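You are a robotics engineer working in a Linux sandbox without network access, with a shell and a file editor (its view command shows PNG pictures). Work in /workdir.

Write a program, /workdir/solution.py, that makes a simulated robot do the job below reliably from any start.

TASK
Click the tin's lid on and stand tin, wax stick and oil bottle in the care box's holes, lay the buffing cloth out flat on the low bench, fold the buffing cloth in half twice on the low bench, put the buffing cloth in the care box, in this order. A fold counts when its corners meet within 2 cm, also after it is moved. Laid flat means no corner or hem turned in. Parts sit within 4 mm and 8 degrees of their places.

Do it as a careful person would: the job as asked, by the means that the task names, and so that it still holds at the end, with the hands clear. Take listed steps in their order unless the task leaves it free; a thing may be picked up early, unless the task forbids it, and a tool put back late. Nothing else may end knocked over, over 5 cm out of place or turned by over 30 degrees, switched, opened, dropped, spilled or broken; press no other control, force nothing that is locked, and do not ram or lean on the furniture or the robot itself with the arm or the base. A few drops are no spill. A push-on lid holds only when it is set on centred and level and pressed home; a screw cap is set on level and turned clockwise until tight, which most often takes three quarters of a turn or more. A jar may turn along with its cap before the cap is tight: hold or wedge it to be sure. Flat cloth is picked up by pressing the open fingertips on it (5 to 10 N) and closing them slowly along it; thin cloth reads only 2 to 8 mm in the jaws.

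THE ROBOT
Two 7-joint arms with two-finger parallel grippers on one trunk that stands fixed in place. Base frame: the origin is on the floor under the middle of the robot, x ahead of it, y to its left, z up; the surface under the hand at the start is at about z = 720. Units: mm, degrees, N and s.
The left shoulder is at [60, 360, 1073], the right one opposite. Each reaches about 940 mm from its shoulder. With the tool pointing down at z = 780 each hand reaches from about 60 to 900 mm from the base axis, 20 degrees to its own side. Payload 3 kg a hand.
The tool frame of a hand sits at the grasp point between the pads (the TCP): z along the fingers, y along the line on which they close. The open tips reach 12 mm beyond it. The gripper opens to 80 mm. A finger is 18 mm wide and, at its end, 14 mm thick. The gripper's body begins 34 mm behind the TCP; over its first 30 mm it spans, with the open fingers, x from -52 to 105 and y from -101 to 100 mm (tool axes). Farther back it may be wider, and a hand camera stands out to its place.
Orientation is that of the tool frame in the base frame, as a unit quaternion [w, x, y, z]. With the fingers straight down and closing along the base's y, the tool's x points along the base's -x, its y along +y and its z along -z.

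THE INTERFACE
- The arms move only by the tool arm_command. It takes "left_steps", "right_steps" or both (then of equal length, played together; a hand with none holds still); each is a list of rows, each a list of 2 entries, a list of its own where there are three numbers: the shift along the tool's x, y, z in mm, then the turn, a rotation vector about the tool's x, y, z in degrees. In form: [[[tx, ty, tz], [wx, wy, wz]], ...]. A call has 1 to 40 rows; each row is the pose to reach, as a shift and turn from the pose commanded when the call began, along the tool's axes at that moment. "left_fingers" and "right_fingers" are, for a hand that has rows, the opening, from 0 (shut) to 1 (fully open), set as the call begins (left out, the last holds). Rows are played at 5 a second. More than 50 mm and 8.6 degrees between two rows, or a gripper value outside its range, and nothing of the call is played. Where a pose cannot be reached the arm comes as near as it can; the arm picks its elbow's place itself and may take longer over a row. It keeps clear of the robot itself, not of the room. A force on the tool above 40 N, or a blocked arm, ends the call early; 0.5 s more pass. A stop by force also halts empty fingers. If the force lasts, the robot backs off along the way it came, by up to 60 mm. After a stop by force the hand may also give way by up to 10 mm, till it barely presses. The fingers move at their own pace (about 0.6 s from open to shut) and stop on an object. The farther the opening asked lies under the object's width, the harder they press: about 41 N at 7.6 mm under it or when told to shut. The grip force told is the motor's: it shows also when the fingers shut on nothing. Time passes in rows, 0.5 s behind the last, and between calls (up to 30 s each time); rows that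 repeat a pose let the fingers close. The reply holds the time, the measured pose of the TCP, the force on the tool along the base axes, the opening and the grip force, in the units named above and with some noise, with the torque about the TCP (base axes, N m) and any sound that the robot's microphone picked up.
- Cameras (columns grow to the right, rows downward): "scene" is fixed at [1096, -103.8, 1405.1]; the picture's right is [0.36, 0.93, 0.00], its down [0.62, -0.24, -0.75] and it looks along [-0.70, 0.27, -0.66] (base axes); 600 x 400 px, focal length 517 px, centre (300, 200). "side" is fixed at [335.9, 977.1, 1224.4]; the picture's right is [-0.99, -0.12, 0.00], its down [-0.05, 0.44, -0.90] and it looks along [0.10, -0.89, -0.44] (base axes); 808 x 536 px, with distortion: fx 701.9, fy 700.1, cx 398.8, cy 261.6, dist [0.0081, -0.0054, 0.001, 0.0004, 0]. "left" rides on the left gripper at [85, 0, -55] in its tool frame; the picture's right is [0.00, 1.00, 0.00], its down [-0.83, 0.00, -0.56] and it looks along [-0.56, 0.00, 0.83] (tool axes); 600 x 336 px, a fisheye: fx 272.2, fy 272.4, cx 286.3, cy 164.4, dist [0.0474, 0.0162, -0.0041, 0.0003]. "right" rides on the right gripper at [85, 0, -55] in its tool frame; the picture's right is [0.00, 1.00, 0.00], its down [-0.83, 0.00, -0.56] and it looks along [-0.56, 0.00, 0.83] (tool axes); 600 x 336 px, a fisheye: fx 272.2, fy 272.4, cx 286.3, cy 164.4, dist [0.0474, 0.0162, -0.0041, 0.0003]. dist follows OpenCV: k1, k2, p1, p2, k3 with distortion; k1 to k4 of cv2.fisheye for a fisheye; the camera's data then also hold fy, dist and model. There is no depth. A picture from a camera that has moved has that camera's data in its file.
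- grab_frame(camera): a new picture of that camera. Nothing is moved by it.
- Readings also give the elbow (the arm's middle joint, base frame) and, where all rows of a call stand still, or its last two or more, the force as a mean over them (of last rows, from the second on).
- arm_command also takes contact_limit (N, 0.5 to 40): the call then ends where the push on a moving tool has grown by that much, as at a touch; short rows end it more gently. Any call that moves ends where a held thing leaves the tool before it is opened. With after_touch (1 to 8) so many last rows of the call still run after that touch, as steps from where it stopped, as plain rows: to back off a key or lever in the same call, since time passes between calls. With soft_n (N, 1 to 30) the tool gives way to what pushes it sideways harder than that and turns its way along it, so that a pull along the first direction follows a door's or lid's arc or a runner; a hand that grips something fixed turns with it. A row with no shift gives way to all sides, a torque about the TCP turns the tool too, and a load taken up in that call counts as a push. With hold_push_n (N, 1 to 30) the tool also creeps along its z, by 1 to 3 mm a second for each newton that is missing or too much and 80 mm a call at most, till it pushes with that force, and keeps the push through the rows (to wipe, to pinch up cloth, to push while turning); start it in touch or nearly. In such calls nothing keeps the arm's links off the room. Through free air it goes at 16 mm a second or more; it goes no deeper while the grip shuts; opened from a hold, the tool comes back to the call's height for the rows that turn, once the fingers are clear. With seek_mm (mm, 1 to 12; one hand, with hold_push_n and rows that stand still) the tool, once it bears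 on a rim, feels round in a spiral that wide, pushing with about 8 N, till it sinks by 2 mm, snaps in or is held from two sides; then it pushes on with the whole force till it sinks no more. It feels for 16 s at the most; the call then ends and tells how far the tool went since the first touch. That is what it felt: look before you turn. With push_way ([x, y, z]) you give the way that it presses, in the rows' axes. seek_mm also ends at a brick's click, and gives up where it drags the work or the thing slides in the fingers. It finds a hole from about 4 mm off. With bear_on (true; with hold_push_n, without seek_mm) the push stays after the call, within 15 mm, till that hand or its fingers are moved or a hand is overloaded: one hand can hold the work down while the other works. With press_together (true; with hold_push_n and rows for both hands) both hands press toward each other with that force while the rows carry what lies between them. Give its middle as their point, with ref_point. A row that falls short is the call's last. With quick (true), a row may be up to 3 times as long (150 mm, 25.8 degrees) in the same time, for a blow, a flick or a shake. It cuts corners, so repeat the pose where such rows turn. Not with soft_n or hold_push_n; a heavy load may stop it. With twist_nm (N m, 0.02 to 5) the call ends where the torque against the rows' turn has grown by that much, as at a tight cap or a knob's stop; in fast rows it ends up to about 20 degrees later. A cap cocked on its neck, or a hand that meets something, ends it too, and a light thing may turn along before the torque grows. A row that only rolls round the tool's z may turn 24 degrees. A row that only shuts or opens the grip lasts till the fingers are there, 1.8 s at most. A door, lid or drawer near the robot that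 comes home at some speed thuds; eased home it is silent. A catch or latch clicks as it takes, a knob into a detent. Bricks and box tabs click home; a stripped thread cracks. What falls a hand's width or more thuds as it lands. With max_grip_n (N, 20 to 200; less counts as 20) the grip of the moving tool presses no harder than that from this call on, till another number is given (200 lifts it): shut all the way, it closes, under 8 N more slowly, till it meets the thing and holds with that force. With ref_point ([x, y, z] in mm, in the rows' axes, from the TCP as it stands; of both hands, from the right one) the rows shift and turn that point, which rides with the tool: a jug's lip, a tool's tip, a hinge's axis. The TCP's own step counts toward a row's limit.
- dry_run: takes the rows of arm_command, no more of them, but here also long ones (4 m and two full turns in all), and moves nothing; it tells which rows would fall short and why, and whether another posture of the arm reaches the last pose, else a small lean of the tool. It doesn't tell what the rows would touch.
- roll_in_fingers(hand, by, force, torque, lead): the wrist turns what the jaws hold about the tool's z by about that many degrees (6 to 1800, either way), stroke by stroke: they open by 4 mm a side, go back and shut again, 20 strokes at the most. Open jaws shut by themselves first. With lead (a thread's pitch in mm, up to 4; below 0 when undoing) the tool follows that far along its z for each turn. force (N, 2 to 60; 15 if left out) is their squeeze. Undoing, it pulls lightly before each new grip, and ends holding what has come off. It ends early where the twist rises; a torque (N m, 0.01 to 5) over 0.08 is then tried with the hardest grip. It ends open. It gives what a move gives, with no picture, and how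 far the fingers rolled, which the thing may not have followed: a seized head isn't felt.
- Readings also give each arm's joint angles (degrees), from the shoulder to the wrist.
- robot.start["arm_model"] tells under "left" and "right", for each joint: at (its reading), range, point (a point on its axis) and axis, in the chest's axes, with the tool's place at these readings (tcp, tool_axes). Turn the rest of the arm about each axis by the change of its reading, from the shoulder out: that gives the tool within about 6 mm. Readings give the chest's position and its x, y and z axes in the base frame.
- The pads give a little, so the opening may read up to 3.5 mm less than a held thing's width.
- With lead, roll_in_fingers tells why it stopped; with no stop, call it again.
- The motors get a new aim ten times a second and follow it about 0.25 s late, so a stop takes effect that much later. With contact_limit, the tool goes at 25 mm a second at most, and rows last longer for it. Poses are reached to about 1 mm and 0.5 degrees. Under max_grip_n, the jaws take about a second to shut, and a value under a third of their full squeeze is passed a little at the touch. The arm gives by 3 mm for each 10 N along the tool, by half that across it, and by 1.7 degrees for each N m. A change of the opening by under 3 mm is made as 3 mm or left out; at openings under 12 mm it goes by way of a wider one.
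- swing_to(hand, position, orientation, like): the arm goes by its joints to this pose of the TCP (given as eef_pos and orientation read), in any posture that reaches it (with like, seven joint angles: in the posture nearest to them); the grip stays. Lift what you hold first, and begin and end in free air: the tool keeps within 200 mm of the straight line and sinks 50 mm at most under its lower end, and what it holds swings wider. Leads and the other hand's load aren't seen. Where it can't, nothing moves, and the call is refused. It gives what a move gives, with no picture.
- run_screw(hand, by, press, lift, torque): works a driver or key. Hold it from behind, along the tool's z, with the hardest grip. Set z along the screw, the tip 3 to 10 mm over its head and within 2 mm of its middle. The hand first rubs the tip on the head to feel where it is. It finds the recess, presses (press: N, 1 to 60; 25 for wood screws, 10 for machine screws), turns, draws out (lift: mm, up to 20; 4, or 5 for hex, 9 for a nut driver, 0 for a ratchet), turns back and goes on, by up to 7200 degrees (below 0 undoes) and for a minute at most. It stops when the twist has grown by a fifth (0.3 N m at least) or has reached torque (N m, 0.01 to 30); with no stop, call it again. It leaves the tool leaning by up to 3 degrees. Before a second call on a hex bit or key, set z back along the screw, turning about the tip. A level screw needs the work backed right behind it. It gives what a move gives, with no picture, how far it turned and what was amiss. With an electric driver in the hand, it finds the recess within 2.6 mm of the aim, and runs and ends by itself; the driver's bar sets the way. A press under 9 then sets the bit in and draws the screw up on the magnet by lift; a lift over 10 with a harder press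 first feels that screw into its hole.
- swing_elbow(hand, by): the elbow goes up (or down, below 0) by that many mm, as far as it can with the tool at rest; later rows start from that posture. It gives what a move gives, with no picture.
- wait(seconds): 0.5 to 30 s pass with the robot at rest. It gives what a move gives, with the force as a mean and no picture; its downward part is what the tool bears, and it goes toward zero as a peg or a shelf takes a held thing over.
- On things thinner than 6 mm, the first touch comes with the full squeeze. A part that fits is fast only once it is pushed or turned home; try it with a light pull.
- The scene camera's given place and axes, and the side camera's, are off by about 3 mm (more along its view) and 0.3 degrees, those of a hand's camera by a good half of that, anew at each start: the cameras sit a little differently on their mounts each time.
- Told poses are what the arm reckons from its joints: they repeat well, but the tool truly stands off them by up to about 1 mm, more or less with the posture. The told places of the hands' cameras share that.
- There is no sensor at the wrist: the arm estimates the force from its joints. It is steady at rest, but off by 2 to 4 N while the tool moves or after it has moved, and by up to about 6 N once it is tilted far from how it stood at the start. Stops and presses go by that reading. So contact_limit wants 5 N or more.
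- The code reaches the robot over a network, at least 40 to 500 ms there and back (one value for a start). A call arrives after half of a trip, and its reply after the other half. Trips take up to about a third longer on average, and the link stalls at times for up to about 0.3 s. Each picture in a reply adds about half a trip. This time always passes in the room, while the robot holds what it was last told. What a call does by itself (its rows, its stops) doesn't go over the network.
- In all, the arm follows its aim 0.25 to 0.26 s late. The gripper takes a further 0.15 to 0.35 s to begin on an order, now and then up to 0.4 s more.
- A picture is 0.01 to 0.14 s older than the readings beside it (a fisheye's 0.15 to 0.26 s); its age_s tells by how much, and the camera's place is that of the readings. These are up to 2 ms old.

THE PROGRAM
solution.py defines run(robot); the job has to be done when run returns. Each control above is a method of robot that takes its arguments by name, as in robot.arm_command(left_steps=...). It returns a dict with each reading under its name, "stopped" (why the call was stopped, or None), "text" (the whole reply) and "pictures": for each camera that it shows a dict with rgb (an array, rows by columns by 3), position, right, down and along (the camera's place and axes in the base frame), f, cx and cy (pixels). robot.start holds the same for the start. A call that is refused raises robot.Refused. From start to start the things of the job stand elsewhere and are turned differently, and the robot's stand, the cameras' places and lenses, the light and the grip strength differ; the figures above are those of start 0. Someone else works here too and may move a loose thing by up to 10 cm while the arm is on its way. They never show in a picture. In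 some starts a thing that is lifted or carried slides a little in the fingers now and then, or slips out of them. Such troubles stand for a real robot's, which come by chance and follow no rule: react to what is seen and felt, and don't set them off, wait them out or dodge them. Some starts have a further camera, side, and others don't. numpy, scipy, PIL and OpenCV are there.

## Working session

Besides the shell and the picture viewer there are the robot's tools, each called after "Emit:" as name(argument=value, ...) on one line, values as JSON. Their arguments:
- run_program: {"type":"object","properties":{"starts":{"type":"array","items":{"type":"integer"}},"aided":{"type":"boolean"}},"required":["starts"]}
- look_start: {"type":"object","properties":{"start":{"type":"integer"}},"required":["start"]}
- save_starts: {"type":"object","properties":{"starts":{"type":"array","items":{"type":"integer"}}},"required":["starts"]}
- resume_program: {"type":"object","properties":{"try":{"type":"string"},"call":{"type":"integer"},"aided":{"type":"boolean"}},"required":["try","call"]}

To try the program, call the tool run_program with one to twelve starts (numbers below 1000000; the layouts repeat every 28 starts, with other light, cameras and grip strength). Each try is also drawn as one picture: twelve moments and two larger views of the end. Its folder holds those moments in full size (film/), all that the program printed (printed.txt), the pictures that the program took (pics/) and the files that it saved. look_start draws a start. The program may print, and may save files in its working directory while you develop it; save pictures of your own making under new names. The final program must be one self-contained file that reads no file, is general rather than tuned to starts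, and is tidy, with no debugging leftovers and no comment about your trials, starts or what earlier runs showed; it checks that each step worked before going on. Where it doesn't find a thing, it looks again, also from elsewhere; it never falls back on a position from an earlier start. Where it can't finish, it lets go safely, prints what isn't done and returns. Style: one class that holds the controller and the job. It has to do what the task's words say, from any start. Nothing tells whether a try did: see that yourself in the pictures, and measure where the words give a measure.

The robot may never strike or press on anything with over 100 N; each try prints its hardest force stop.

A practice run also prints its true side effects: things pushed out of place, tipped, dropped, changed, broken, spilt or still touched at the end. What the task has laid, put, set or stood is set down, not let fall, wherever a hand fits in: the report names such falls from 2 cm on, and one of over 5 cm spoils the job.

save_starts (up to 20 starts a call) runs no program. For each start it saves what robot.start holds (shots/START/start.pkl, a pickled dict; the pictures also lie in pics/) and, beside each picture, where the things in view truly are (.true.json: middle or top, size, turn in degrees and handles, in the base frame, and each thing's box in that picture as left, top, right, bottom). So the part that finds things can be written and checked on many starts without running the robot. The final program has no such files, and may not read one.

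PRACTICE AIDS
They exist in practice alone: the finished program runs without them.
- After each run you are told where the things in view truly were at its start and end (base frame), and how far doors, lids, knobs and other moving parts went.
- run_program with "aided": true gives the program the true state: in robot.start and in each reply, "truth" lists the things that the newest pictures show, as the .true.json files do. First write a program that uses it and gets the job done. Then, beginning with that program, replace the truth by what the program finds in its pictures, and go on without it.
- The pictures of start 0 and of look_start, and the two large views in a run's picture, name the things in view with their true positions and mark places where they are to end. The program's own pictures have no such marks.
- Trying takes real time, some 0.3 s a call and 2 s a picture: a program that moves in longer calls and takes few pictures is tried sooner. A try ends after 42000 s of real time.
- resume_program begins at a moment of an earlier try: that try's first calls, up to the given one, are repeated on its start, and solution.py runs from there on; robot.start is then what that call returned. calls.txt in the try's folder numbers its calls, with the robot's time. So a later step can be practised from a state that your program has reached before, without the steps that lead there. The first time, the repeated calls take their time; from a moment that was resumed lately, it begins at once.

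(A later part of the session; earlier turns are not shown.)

View /workdir/dev/m.png

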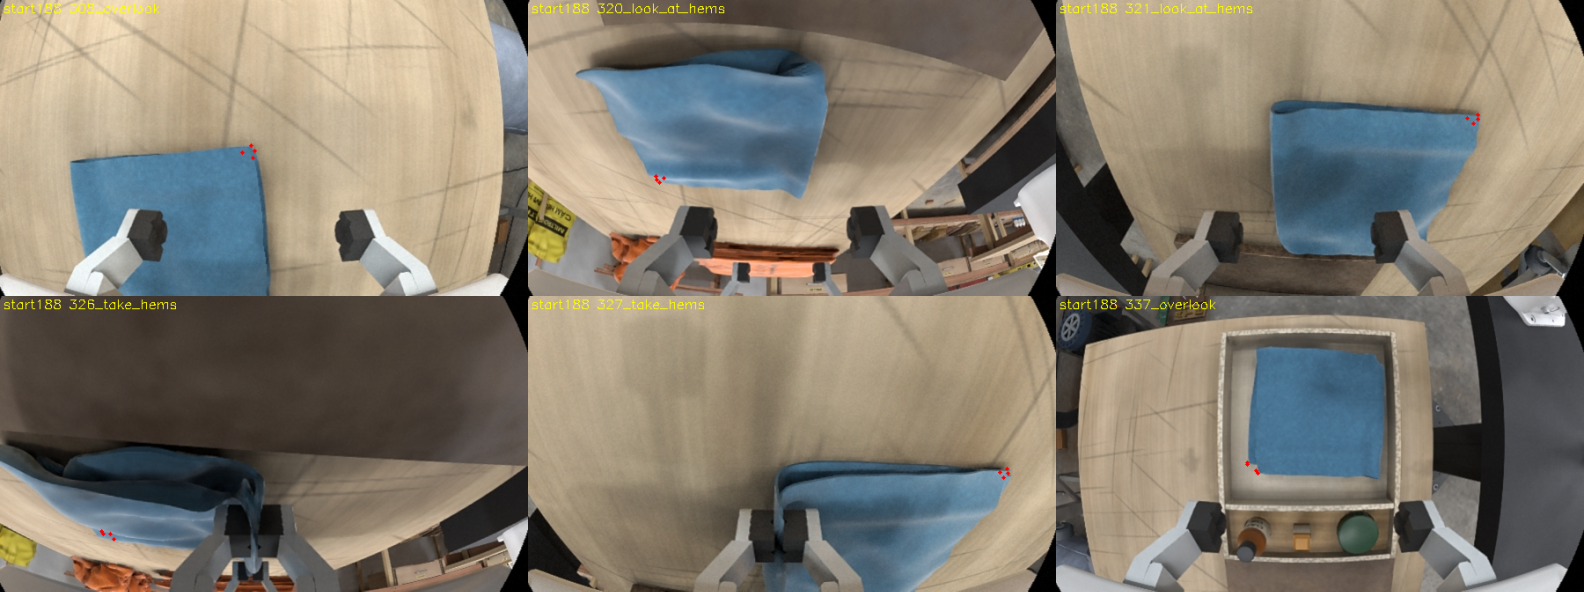

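```bash
cd /workdir; ls; wc -l src/*.py; cat dev/c5.py
```

```text
__pycache__
dev
pics
runs
shots
solution.py
src
src_bak_014
src_bak_015
src_bak_020
start0
   46 src/a_head.py
    4 src/b_colours.py
   56 src/c_geom.py
   54 src/c_geom2.py
  247 src/d_see.py
   80 src/e_sheet.py
  173 src/f_ctl.py
  340 src/g_rigid.py
  447 src/h_cloth.py
   33 src/i_job.py
   47 src/z_dev.py
 1527 total

def run(robot):
    import os, re
    m = re.search(r'start(\d+)', os.getcwd()); v = int(m.group(1)) if m else int(os.environ.get('V', 0))
    k = STARTS.index(v) if v in STARTS else v
    DEV.k = k - 5; DEV.spread = 32; DEV.first = (32, 40)[k % 2]
    def vary():
        DEV.k += 5; j = DEV.k
        DEV.push = (8, 12)[j % 2]; DEV.inset = (11, 15)[j // 2 % 2]; DEV.w2 = (46, 50, 43)[j % 3]; DEV.w3 = (36, 44)[j // 4 % 2]
        log('  == variant', {k: x for k, x in vars(DEV).items() if k in ('push', 'inset', 'w2', 'w3', 'first')})
    def enough():
        if job.reading['clock'] > LIMIT: raise TimeoutError('time')
    DEV.enough, DEV.vary = enough, vary
    job = CareBoxJob(robot)
    try:
        job.take_stock()
        if not os.environ.get('NORIGID'):
            job.persist(job.close_tin)
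            for name in HOLES: job.persist(job.stow, name)
    except Exception as e:
        log('FATAL', traceback.format_exc()[-500:])
        job.load = None; job.recover()
    DEV.cloth = 1
    try:
        for _ in range(int(os.environ.get('ROUNDS', 9))):
            job.pack_cloth(); log('  == boxed')
            job.park('right')
            picture = job.look('left', (job.in_box(5, 116, INSERT + 150), tool(145))); keep = dict(job.things)
            for name in HOLES: job.attempt(job.confirm, name, picture)
            job.things = keep
    except TimeoutError:
        log('FATAL time')
    except Exception as e:
        log('FATAL', traceback.format_exc()[-600:])
    job.free_hands()
STARTS = [168, 170, 171, 172, 173, 175, 177, 179, 180, 185, 188, 191]
LIMIT = 950
```

```bash
cd /workdir; sed -n 1,420p src/h_cloth.py
```

```text
    # ---------------------------------------------------------------- handling the cloth

    def free_edge(self):
        """The y from which on the cloth lies well clear of the board."""
        return max(self.in_box(x, 270, 0)[1] for x in (-135, 135)) + 22

    def see_cloth(self):
        """The outline of the cloth, from high above it."""
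        self.unwind('left')
        pictures = []
        for x, y in ((70, 410), (0, 50), (230, 200), (150, 650)):
            pictures.append(self.overlook(self.bench + (x, y, 0), 470))
            try:
                middle = cloth_outline(pictures, self.bench + (130, 350, 0), 600, 3).mean(0)
                break
            except RuntimeError:
                self.park('right')
        else:
            raise RuntimeError('the cloth was not found')
        if middle[1] < self.bench[1] + 330:
            self.park('right')
        middle[2] = terrain(self.box, middle) + 2
        pictures.append(self.overlook(middle - (0, 40, 0), 470))
        return cloth_outline(pictures, middle, 420, 1, middle[2])

    def holds_cloth(self, hand):
        return 1 < self.opening(hand) < 25

    @staticmethod
    def reaching(hand, point, side, least=0):
        """A hand at a point with its camera to one side, leaning no more than its reach asks.
        Low down it leans only so that both fingertips stay level."""
        toward = azimuth(point[:2] - SHOULDER[hand]) + (180 if extension(hand, (point, tool(side))) < 400 else 0)
        level = side + 180 if least else toward + wrap(side - toward, 180)
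        toward = level + wrap(toward - level) * np.clip((point[2] - 765) / 60, 0, 1)
        for lean in range(least, 25 if point[2] < 765 else 80, 2):
            pose = point, tool(side, lean, toward)
            if (228 if point[2] < RIM else 255) < extension(hand, pose) < 703:
                break
        return pose

    def line(self, right, span, along=90):
        """Both hands with the cloth between them, the left one so far from the right toward an azimuth."""
        return {'right': self.reaching('right', right, along + 180, 18 if span < 200 else 0),
                'left': self.reaching('left', right + span * heading(along), along)}

    def lifted(self, hands, by):
        return {hand: raised(self.aim[hand], by) for hand in hands}

    def press_on(self, poses, width, push=8):
        """Sets the fingertips on the cloth, and presses lightly."""
        self.move({hand: raised(pose, 42) for hand, pose in poses.items()},
                  {hand: raised(pose, 3) for hand, pose in poses.items()}, step=30, fingers=dict.fromkeys(poses, width))
        self.stay(poses, 6, hold_push_n=push)

    def pinch(self, poses, width, push=8):
        """Presses the open fingertips on the cloth and shuts them; gives the hands that then hold nothing."""
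        self.press_on(poses, width, push)
        if self.stay(poses, 2, 0, hold_push_n=push):
            self.stay(poses, 2, 0, hold_push_n=push)
        self.move(self.lifted(poses, 18), step=9, fingers=dict.fromkeys(poses, 0))
        log('    pinched', width, [self.opening(hand) for hand in poses])  #D
        return [hand for hand in poses if not self.holds_cloth(hand)]

    def let_go(self, hands, width, press=False):
        """Opens the fingers and lifts them off. If they press meanwhile, they spread the pleat that they held."""
        if press:
            self.stay(hands, 4, hold_push_n=6)
        try:
            self.stay(hands, 2, width)
        except RuntimeError:
            self.move(self.lifted(hands, 8))
            self.stay(hands, 2, width)
        self.move(self.lifted(hands, 70), step=20)

    def hem_pose(self, hand, hem, along, inset, z, layers=1):
        """A hand's pose so far along a hem and inside it. The hem is given by the way into the cloth across it,
        the way along it, and one end or both: from that end, or from the middle."""
        inward, onward, ends = hem
        point = np.mean(ends, 0) + along * onward + inset * inward
        point[1] = max(point[1], self.free_edge() - 8)
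        return self.reaching(hand, at(point, z), azimuth(-inward), 18 if layers > 1 and hand == 'right' else 0)

    def look_at_hems(self, hems, layers=1):
        """Hovers over the hems, and corrects their ends."""
        self.move({hand: raised(self.hem_pose(hand, hem, 25 * (len(hem[2]) == 1), INSET + 6, BENCH, layers), 108)
                   for hand, hem in hems.items()}, rest=2, fingers=dict.fromkeys(hems, 60))
        self.raise_elbows()
        for hand, (inward, onward, ends) in hems.items():
            picture = self.picture(hand)
            for k, end in enumerate(ends):
                ends[k] = corner(cloth_outline([picture], end, 75, 1), azimuth((2 * k - 1) * onward - inward)).point
                if np.linalg.norm(ends[k] - end) > 45:
                    raise RuntimeError('the cloth is no longer in its place')

    def take_hems(self, hems, along=PLEAT / 2 + 8, width=PLEAT, layers=1):
        """Pinches hems, closing along them. Several plies are taken at the very edge, so that they cannot fan out."""
        insets = dict.fromkeys(hems, INSET) if layers == 1 else {'left': DEV.inset, 'right': 9}
        for deeper in (0, 4, 8):
            self.look_at_hems(hems, layers)
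            grips = {hand: self.hem_pose(hand, hem, along, insets[hand] + deeper, BENCH + 12 + 2 * layers, layers)
                     for hand, hem in hems.items()}
            missed = self.pinch(grips, width, 8 if layers == 1 else DEV.push)
            for hand in hems if layers > 1 else ():  #D
                self.picture(hand)  #D
            hems = {hand: hems[hand] for hand in missed}
            if not hems:
                return
            self.let_go(hems, width)
        raise RuntimeError('the cloth cannot be pinched')

    @staticmethod
    def side_hems(corners):
        across = unit(corners[1] - corners[0] + (corners[2] - corners[3] if len(corners) > 2 else 0))
        onward = np.cross(across, UP)
        return {'right': (across, onward, list(corners[::3])), 'left': (-across, onward, list(corners[1:3]))}

    def take_sides(self, corners, *how):
        """Both hands pinch the cloth's sides: next to the near corners, or in the middle if all four are given.
        Tells how far apart they hold it, and toward which azimuth."""
        self.take_hems(self.side_hems(corners), *how)
        tips = {hand: position + 6 * axes[:, 2] for hand, (position, axes) in self.aim.items()}
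        return np.linalg.norm(tips['left'] - tips['right']), azimuth(tips['left'] - tips['right'])

    def lay(self, end, way, path, span, along=90, first=()):
        """Lets the hanging cloth down so that it trails flat behind the hands, which go toward an azimuth
        till the right one is at the given end."""
        legs = []
        for above, before in path:
            point = end + above * UP - before * heading(way)
            inward = heading(way) * np.sign((SHOULDER['right'] - point[:2]) @ heading(way)[:2])
            reach = np.interp(point[2], (760, 850, 950), (835, 885, 912))
            back = next((d for d in range(0, 400, 3)
                         if np.linalg.norm((point + d * inward)[:2] - SHOULDER['right']) < reach), 0)
            legs.append(self.line(point + back * inward, span, along))
        self.raise_elbows(['left'])
        self.move(*first, legs[0], step=35, rest=2)
        if not all(self.holds_cloth(hand) for hand in SHOULDER):
            raise RuntimeError('the cloth has slipped out')
        self.raise_elbows()
        self.move(*legs[1:], step=25)

    def farthest(self, reach):
        """The right hand's greatest x along the free edge."""
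        return SHOULDER['right'][0] + np.sqrt(max(reach ** 2 - (self.free_edge() + INSET - SHOULDER['right'][1]) ** 2, 0))

    def withdraw_right(self):
        position, axes = self.aim['right']
        apart = self.reaching('right', at(position - (0, 40, 0), max(position[2], 900)), azimuth(axes[:, 0]))
        away = at((430, min(self.bench[1] - 20, position[1])), 1020)
        left, turned = self.aim['left']
        aside = max(300 - np.linalg.norm((left - position)[:2]), 0) * unit(at(left - position, 0))
        self.move({'right': self.reaching('right', at(position, max(position[2], 890)), azimuth(axes[:, 0])),
                   'left': (at(left + aside, max(left[2], 890)), turned)}, {'right': apart}, {'right': (away, tool(260))})
        self.unwind('right')

    def trail_cloth(self, hand):
        """Lays the cloth down trailing from one hand; tells where to take it up again."""
        other = 'left' if hand == 'right' else 'right'
        position = self.aim[hand][0]
        self.move({hand: self.reaching(hand, at(position, max(position[2], 980)), azimuth(self.aim[hand][1][:, 0])),
                   other: self.aim[other]}, fingers={other: 80})
        self.raise_elbows()
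        if hand == 'right':
            self.move({'left': (at(SHOULDER['left'] + (400, 330), 1150), tool(120))})
        else:
            self.withdraw_right()
        y = self.free_edge() + (40 if hand == 'right' else 170)
        near, far = self.near_end(400)[0], self.farthest(880) - 30
        self.move(*({hand: self.reaching(hand, at((x, y), z), 270 if hand == 'right' else 90)}
                    for x, z in ((far - 60, 1170), (far, 1080), (near + 60, 920), (near, BENCH + 40))), step=35)
        self.let_go([hand], 60)
        return at((near, y), BENCH) + 140 * heading(35)

    def drop_cloth(self):
        """After a step with the cloth has failed: lays down what is held of it, and frees the hands.
        May tell where to take it up again."""
        handle = None
        try:
            self.stay(SHOULDER, 2)
            hand = next((hand for hand in ('right', 'left') if self.holds_cloth(hand)), None)
            if hand and max(position[2] for position, _ in self.aim.values()) > RIM + 20:
                handle = self.trail_cloth(hand)
            elif min(position[2] for position, _ in self.aim.values()) < RIM + 20:
                self.let_go(list(SHOULDER), 24)
            self.withdraw_right()
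        except RuntimeError as error:
            log('ERROR (drop)', error)  #D
            self.free_hands()
        return handle

    def free_hands(self):
        """Lowers what is held, lets go and parks both arms, whatever has gone wrong."""
        for hand in SHOULDER:
            if self.holds_cloth(hand) and self.aim[hand][0][2] > RIM + 20:
                self.attempt(self.move, {hand: (at(self.aim[hand][0], RIM), self.aim[hand][1])}, contact_limit=8)
            self.attempt(self.stay, [hand], 2, 60)
        for hand in ('right', 'left') * 2:
            self.attempt(self.park, hand)

    # ---------------------------------------------------------------- laying the cloth flat

    def hang_up(self, outline, handle, width):
        """The left hand takes the cloth by its edge, as near to a point as it can, and holds it up."""
        poses = []
        if outline[:, 1].min() < self.bench[1] + 200:
            self.park('right')
        for end in sorted(outline[::12], key=lambda point: np.linalg.norm((point - handle)[:2])):
            near = outline[np.linalg.norm(outline - end, axis=1) < 25]
            inward = np.cross(at(np.linalg.svd(near[:, :2] - near[:, :2].mean(0))[2][0], 0), UP)
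            if cv2.pointPolygonTest(outline[:, :2].astype(np.float32), (end + 10 * inward)[:2].tolist(), False) < 0:
                inward = -inward
            point = at(end + 18 * inward, terrain(self.box, end + 18 * inward) + 15)
            x, y, _ = point - self.bench
            if x > -160 and y < 690 and 330 < np.linalg.norm(point[:2] - SHOULDER['left']) < 770:
                poses.append((point, tool(120 + wrap(azimuth(inward) - 120, 180))))
        pose = next(filter(None, (self.choose('left', None, poses[k:k + 4], 50, poses[k][0][2] - 15)
                                  for k in range(0, len(poses), 4))), None)
        if pose is None:
            raise RuntimeError('the left hand cannot get at the cloth')
        log('    handle', handle[:2].round(), 'taken', pose[0][:2].round())  #D
        self.move({'left': (at(pose[0], 900), pose[1])})
        if self.pinch({'left': pose}, width):
            raise RuntimeError('the cloth was missed')
        top = at((480, 350), 1400)
        self.move({'left': raised(self.aim['left'], 150)},
                  {'left': (top, tool(90)), 'right': self.facing(at(top, 1080), 370)}, rest=2, fingers={'right': 80})
        self.raise_elbows(['left'])

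    @staticmethod
    def facing(point, distance):
        """The pose from which the right camera looks level at a point, toward the left."""
        axes = tool(275, 56, 95)
        return point - axes @ (distance * CAMERA_ALONG + CAMERA_AT), axes

    def catch_lowest_corner(self):
        """The right hand takes the lowest tip of the hanging cloth, which is a corner; tells how low it hung."""
        top, picture = self.aim['left'][0], self.picture('right')
        sight = lowest_sight(picture)
        tip = picture['position'] + sight * np.linalg.norm((top - picture['position'])[:2]) / np.linalg.norm(sight[:2])
        lift = np.clip(985 - tip[2], -120, 60)
        tip = tip + lift * UP
        self.move({'left': raised(self.aim['left'], lift), 'right': self.facing(tip, 250)}, rest=2)
        for _ in range(3):
            pictures = [self.look('right', self.facing(tip + (x, 0, 0), 250)) for x in (0, -90, 90)]
            origins, sights = np.array([p['position'] for p in pictures]), np.array([lowest_sight(p) for p in pictures])
            tip, miss = meeting(origins, sights)
            tip[2] = (origins + sights * np.einsum('ij,ij->i', tip - origins, sights)[:, None])[:, 2].min()
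            log('    tip', tip.round(), 'miss %.1f' % miss, dev_tip(tip))  #D
            if np.linalg.norm((tip - top)[:2]) > 160 or tip[2] < 900:
                break
            grip, axes = tip + 13 * UP + 3 * heading(90), tool(270, 90, 90)
            self.move({'right': (grip - 110 * heading(90), axes)}, {'right': (grip, axes)}, step=30)
            self.stay(['right'], 3, 0)
            if self.holds_cloth('right'):
                return np.linalg.norm(self.aim['left'][0] - grip)
            self.move({'right': (grip - 130 * heading(90), axes)}, fingers={'right': 80})
        raise RuntimeError('the lowest corner of the cloth was not caught')

    def near_end(self, hang):
        """Where the right hand ends when it lays cloth toward the robot: as far out as its reach allows."""
        x = np.clip(self.farthest(912) - hang - 45, self.bench[0] - 135, 480)
        return np.array([x, self.free_edge() + INSET, BENCH + 17])

    def take_next_corner(self, length):
        """Lays the cloth down between both hands, so that a second corner points outward, and takes that."""
        span = length - 15
        along = 90 - np.degrees(np.arccos(min(375 / span, 1)))
        self.lay(self.near_end(330) + 25 * UP, 180, taut(300, 370), span, along)
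        self.let_go(['left'], 80)
        held = at(self.aim['right'][0], BENCH + 2)
        middle = held + 200 * heading(along) + 200 * heading(along - 90)
        outline = cloth_outline([self.look('left', self.viewpoint(middle, 420, 90, 20))], middle, 300, 2)
        apex = corner(outline, along - 110)
        log('    apex', apex.point.round(), 'from held %.0f' % np.linalg.norm(held - apex.point), 'length %.0f' % length)  #D
        if not (190 if apex.clean else 220) < np.linalg.norm(held - apex.point) < 390:
            raise RuntimeError('no neighbouring corner came out')
        hem = unit(held - apex.point)
        self.take_hems({'left': (hem, np.cross(hem, UP), [apex.point])})

    def lay_outward(self):
        """Stretches the held hem and lets the cloth down away from the robot, so that its free corners lie near.
        The far part is left folded back widely, because a wide flap falls open again and a narrow one does not."""
        y = self.free_edge() + INSET + 6
        span = np.clip(np.linalg.norm(self.aim['left'][0] - self.aim['right'][0]) - 15, 240, 285)
        self.move(self.lifted(SHOULDER, 50), self.line(at((460, y), 850), span), step=35)
        self.raise_elbows(['left'])
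        self.move(self.line(at((460, y), BENCH + 362), span), step=35, rest=1)
        self.move({'left': (self.aim['left'][0] + (0, 340 - span, 0), self.aim['left'][1])}, step=5, contact_limit=5)
        span = self.aim['left'][0][1] - self.aim['right'][0][1] - 10
        log('    span %.0f' % span)  #D
        self.lay(np.array([np.clip(self.farthest(835), self.bench[0] + 110, 695), y, BENCH + 37]), 0, taut(315, 290), span)
        self.let_go(list(SHOULDER), 60)

    def lay_inward(self):
        """Lets the cloth down toward the robot, so that it lies flat but for the held hem."""
        hang, span = CLOTH - PLEAT - 8, CLOTH - 2 * INSET + 2
        self.lay(self.near_end(hang), 180, taut(hang, hang + 45), span, first=[self.lifted(SHOULDER, 90)])
        self.let_go(list(SHOULDER), PLEAT, press=True)

    def smooth(self, corners):
        """Presses on the near corners and draws them out, which pulls the ridges out of the cloth."""
        hems = self.side_hems(corners[:2])
        self.look_at_hems(hems)
        poses = {hand: self.hem_pose(hand, hem, 14, 13, BENCH + 14) for hand, hem in hems.items()}
        point = poses['left'][0]
        if np.linalg.norm(point[:2] - SHOULDER['left']) < 490:
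            poses['left'] = point + UP, tool(90, 14, azimuth(point[:2] - SHOULDER['left']))
        self.stay(SHOULDER, 2, 0)
        self.press_on(poses, 0)
        room = min(self.aim[hand][0][0] for hand in SHOULDER) - self.bench[0] + 180
        pull = np.clip(CLOTH + 8 - sides(corners)[1::2].min(), 0, max(room, 10))
        out = (CLOTH - np.linalg.norm(hems['left'][2][0] - hems['right'][2][0])) / 2 + 4
        log('    smooth pull %.0f out %.0f' % (pull, out))  #D
        self.move({hand: (self.aim[hand][0] - pull * onward - out * inward, self.aim[hand][1])
                   for hand, (inward, onward, _) in hems.items()}, step=6, rest=1, hold_push_n=6)
        self.move(self.lifted(SHOULDER, 15), step=15)
        self.let_go(list(SHOULDER), 30)

    def flatten(self, handle):
        """Lays the cloth flat, and gives its corners. Each round improves on the last, or begins anew by hanging it up."""
        done = []
        while self.reading['clock'] < PATIENCE:
            outline = self.see_cloth()
            corners, stray = quad(outline)
            shortest, share = sides(corners).min(), area(outline) / CLOTH ** 2
            log('  sheet area %.2f' % share, sides(corners).round(), 'stray %.0f' % stray, done[-1:], dev_cloth())  #D
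            smoothed = done[-3:].count('smooth')
            if shortest > (343 if smoothed < 2 else 337) and stray < 8:
                return corners
            DEV.enough()  #D
            right, left = corner(outline, 225), corner(outline, 135)
            near = left.point - right.point
            width = np.linalg.norm(near) * (share > 0.5 and abs(azimuth(near) - 90) < 25)
            try:
                if shortest > 290 and stray < 25 and smoothed < 3 and done[-1:] != ['out']:
                    done.append('smooth')
                    self.smooth(corners)
                elif done[-1:] == ['out'] and right.clean and left.clean and 334 < width < 364:
                    self.take_sides([right.point, left.point])
                    done.append('in')
                    self.lay_inward()
                elif 235 < width < 375 and done.count('out') < 3 + done.count('in') // 2:
                    self.take_sides([right.point, left.point])
                    done.append('out')
                    self.lay_outward()
                else:
                    folded = share < 0.35 and shortest > 140 and stray < 22
                    if folded:
                        handle = corners[2] + 110 * unit(corners[3] - corners[2])
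                    elif done:
                        handle = left.point - 140 * unit(near) if left.clean else right.point + 140 * unit(near)
                    done = []
                    self.hang_up(outline, outline.mean(0) if handle is None else handle, 30 if folded else DEV.first)
                    self.take_next_corner(self.catch_lowest_corner())
                    self.lay_outward()
                    done = ['out']
                self.withdraw_right()
            except RuntimeError as error:
                log('ERROR', error)  #D
                handle = self.drop_cloth()
                done = done + ['out'] * (done[-1:] == ['out']) if handle is None else []
        raise RuntimeError('the cloth does not come to lie flat')

    # ---------------------------------------------------------------- folding the cloth and putting it in

    def tip_over(self, way):
        """Opens the fingers on the standing crease, and sweeps it over toward an azimuth."""
        self.stay(SHOULDER, 2, 24)
        self.move(*({hand: (position + far * heading(way) + high * UP, axes) for hand, (position, axes) in self.aim.items()}
                    for far, high in ((10, 10), (32, 12))), step=8)
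        self.move(self.lifted(SHOULDER, 60), step=20)
        self.withdraw_right()

    def see_folded(self, middle, length, hand='left'):
        """The corners of the folded cloth, which has to be of the given length and half its own width."""
        side = 90 if hand == 'left' else 270
        picture = self.overlook(middle - 30 * heading(side), 240 + length / 2, side, hand)
        corners, stray = quad(cloth_outline([picture], middle, 320, 1, middle[2]))
        log('  == folded', length, sides(corners).round(), 'stray %.0f' % stray, dev_cloth())  #D
        if abs(sides(corners) - (CLOTH / 2, length) * 2).max() > 28 or stray > 25:
            raise RuntimeError('the cloth is not folded evenly')
        return corners

    def see_quartered(self, middle, hand='left'):
        """The corners of the cloth folded in four; its own corners, which lie far left, have to meet."""
        corners = self.see_folded(middle, CLOTH / 2, hand)
        picture = self.overlook(corners[2], 200, 90 if hand == 'left' else 270, hand)
        outline = cloth_outline([picture], corners[2], 70, 0.5, middle[2])
        spread = corner_spread(outline, azimuth(corners[2] - corners[0]))
        log('  == spread %.1f' % spread, dev_rel())  #D
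        if spread > DEV.spread:
            raise RuntimeError('the corners of the cloth do not meet')
        return corners

    def fold_once(self, corners):
        """Lifts the flat cloth by its middle line, and lays it down doubled, lengthwise away from the robot."""
        span, along = CLOTH - 2 * INSET + 2, self.take_sides(corners, -1.5)[1]
        middle = (self.aim['left'][0] + self.aim['right'][0]) / 2
        first = [self.line(at(middle - span / 2 * heading(a), z), span, a)
                 for a, z in ((along, 830), (along, 935), (60, 935), (30, 935))]
        end = np.array([360, self.free_edge() + 26, BENCH + 21])
        self.lay(end, 270, taut(155, 200), span, 0, first)
        self.tip_over(270)
        return self.see_folded(at(end + (span / 2, 68, 0), BENCH + 3), CLOTH)

    def fold_again(self, corners):
        """Lifts the halved cloth by its middle, and lays it down with the new crease toward the robot."""
        span, along = self.take_sides(corners, 2, DEV.w2, 2)
        log('    fold grip', dev_rel())  #D
        first = [self.line(at(self.aim['right'][0], z), span, along) for z in (830, 945)]
        end = np.array([np.clip(self.farthest(890) - 175, 440, 520), self.free_edge() + INSET, BENCH + 25])
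        self.lay(end, 180, STEEP * (1, 1.06), span, first=first)
        self.tip_over(180)
        return self.see_quartered(at(end + (68, span / 2, 0), BENCH + 4))

    def put_in_box(self, corners):
        """Takes the folded cloth by its last crease, and lets it down flat into the box."""
        self.find_box()
```

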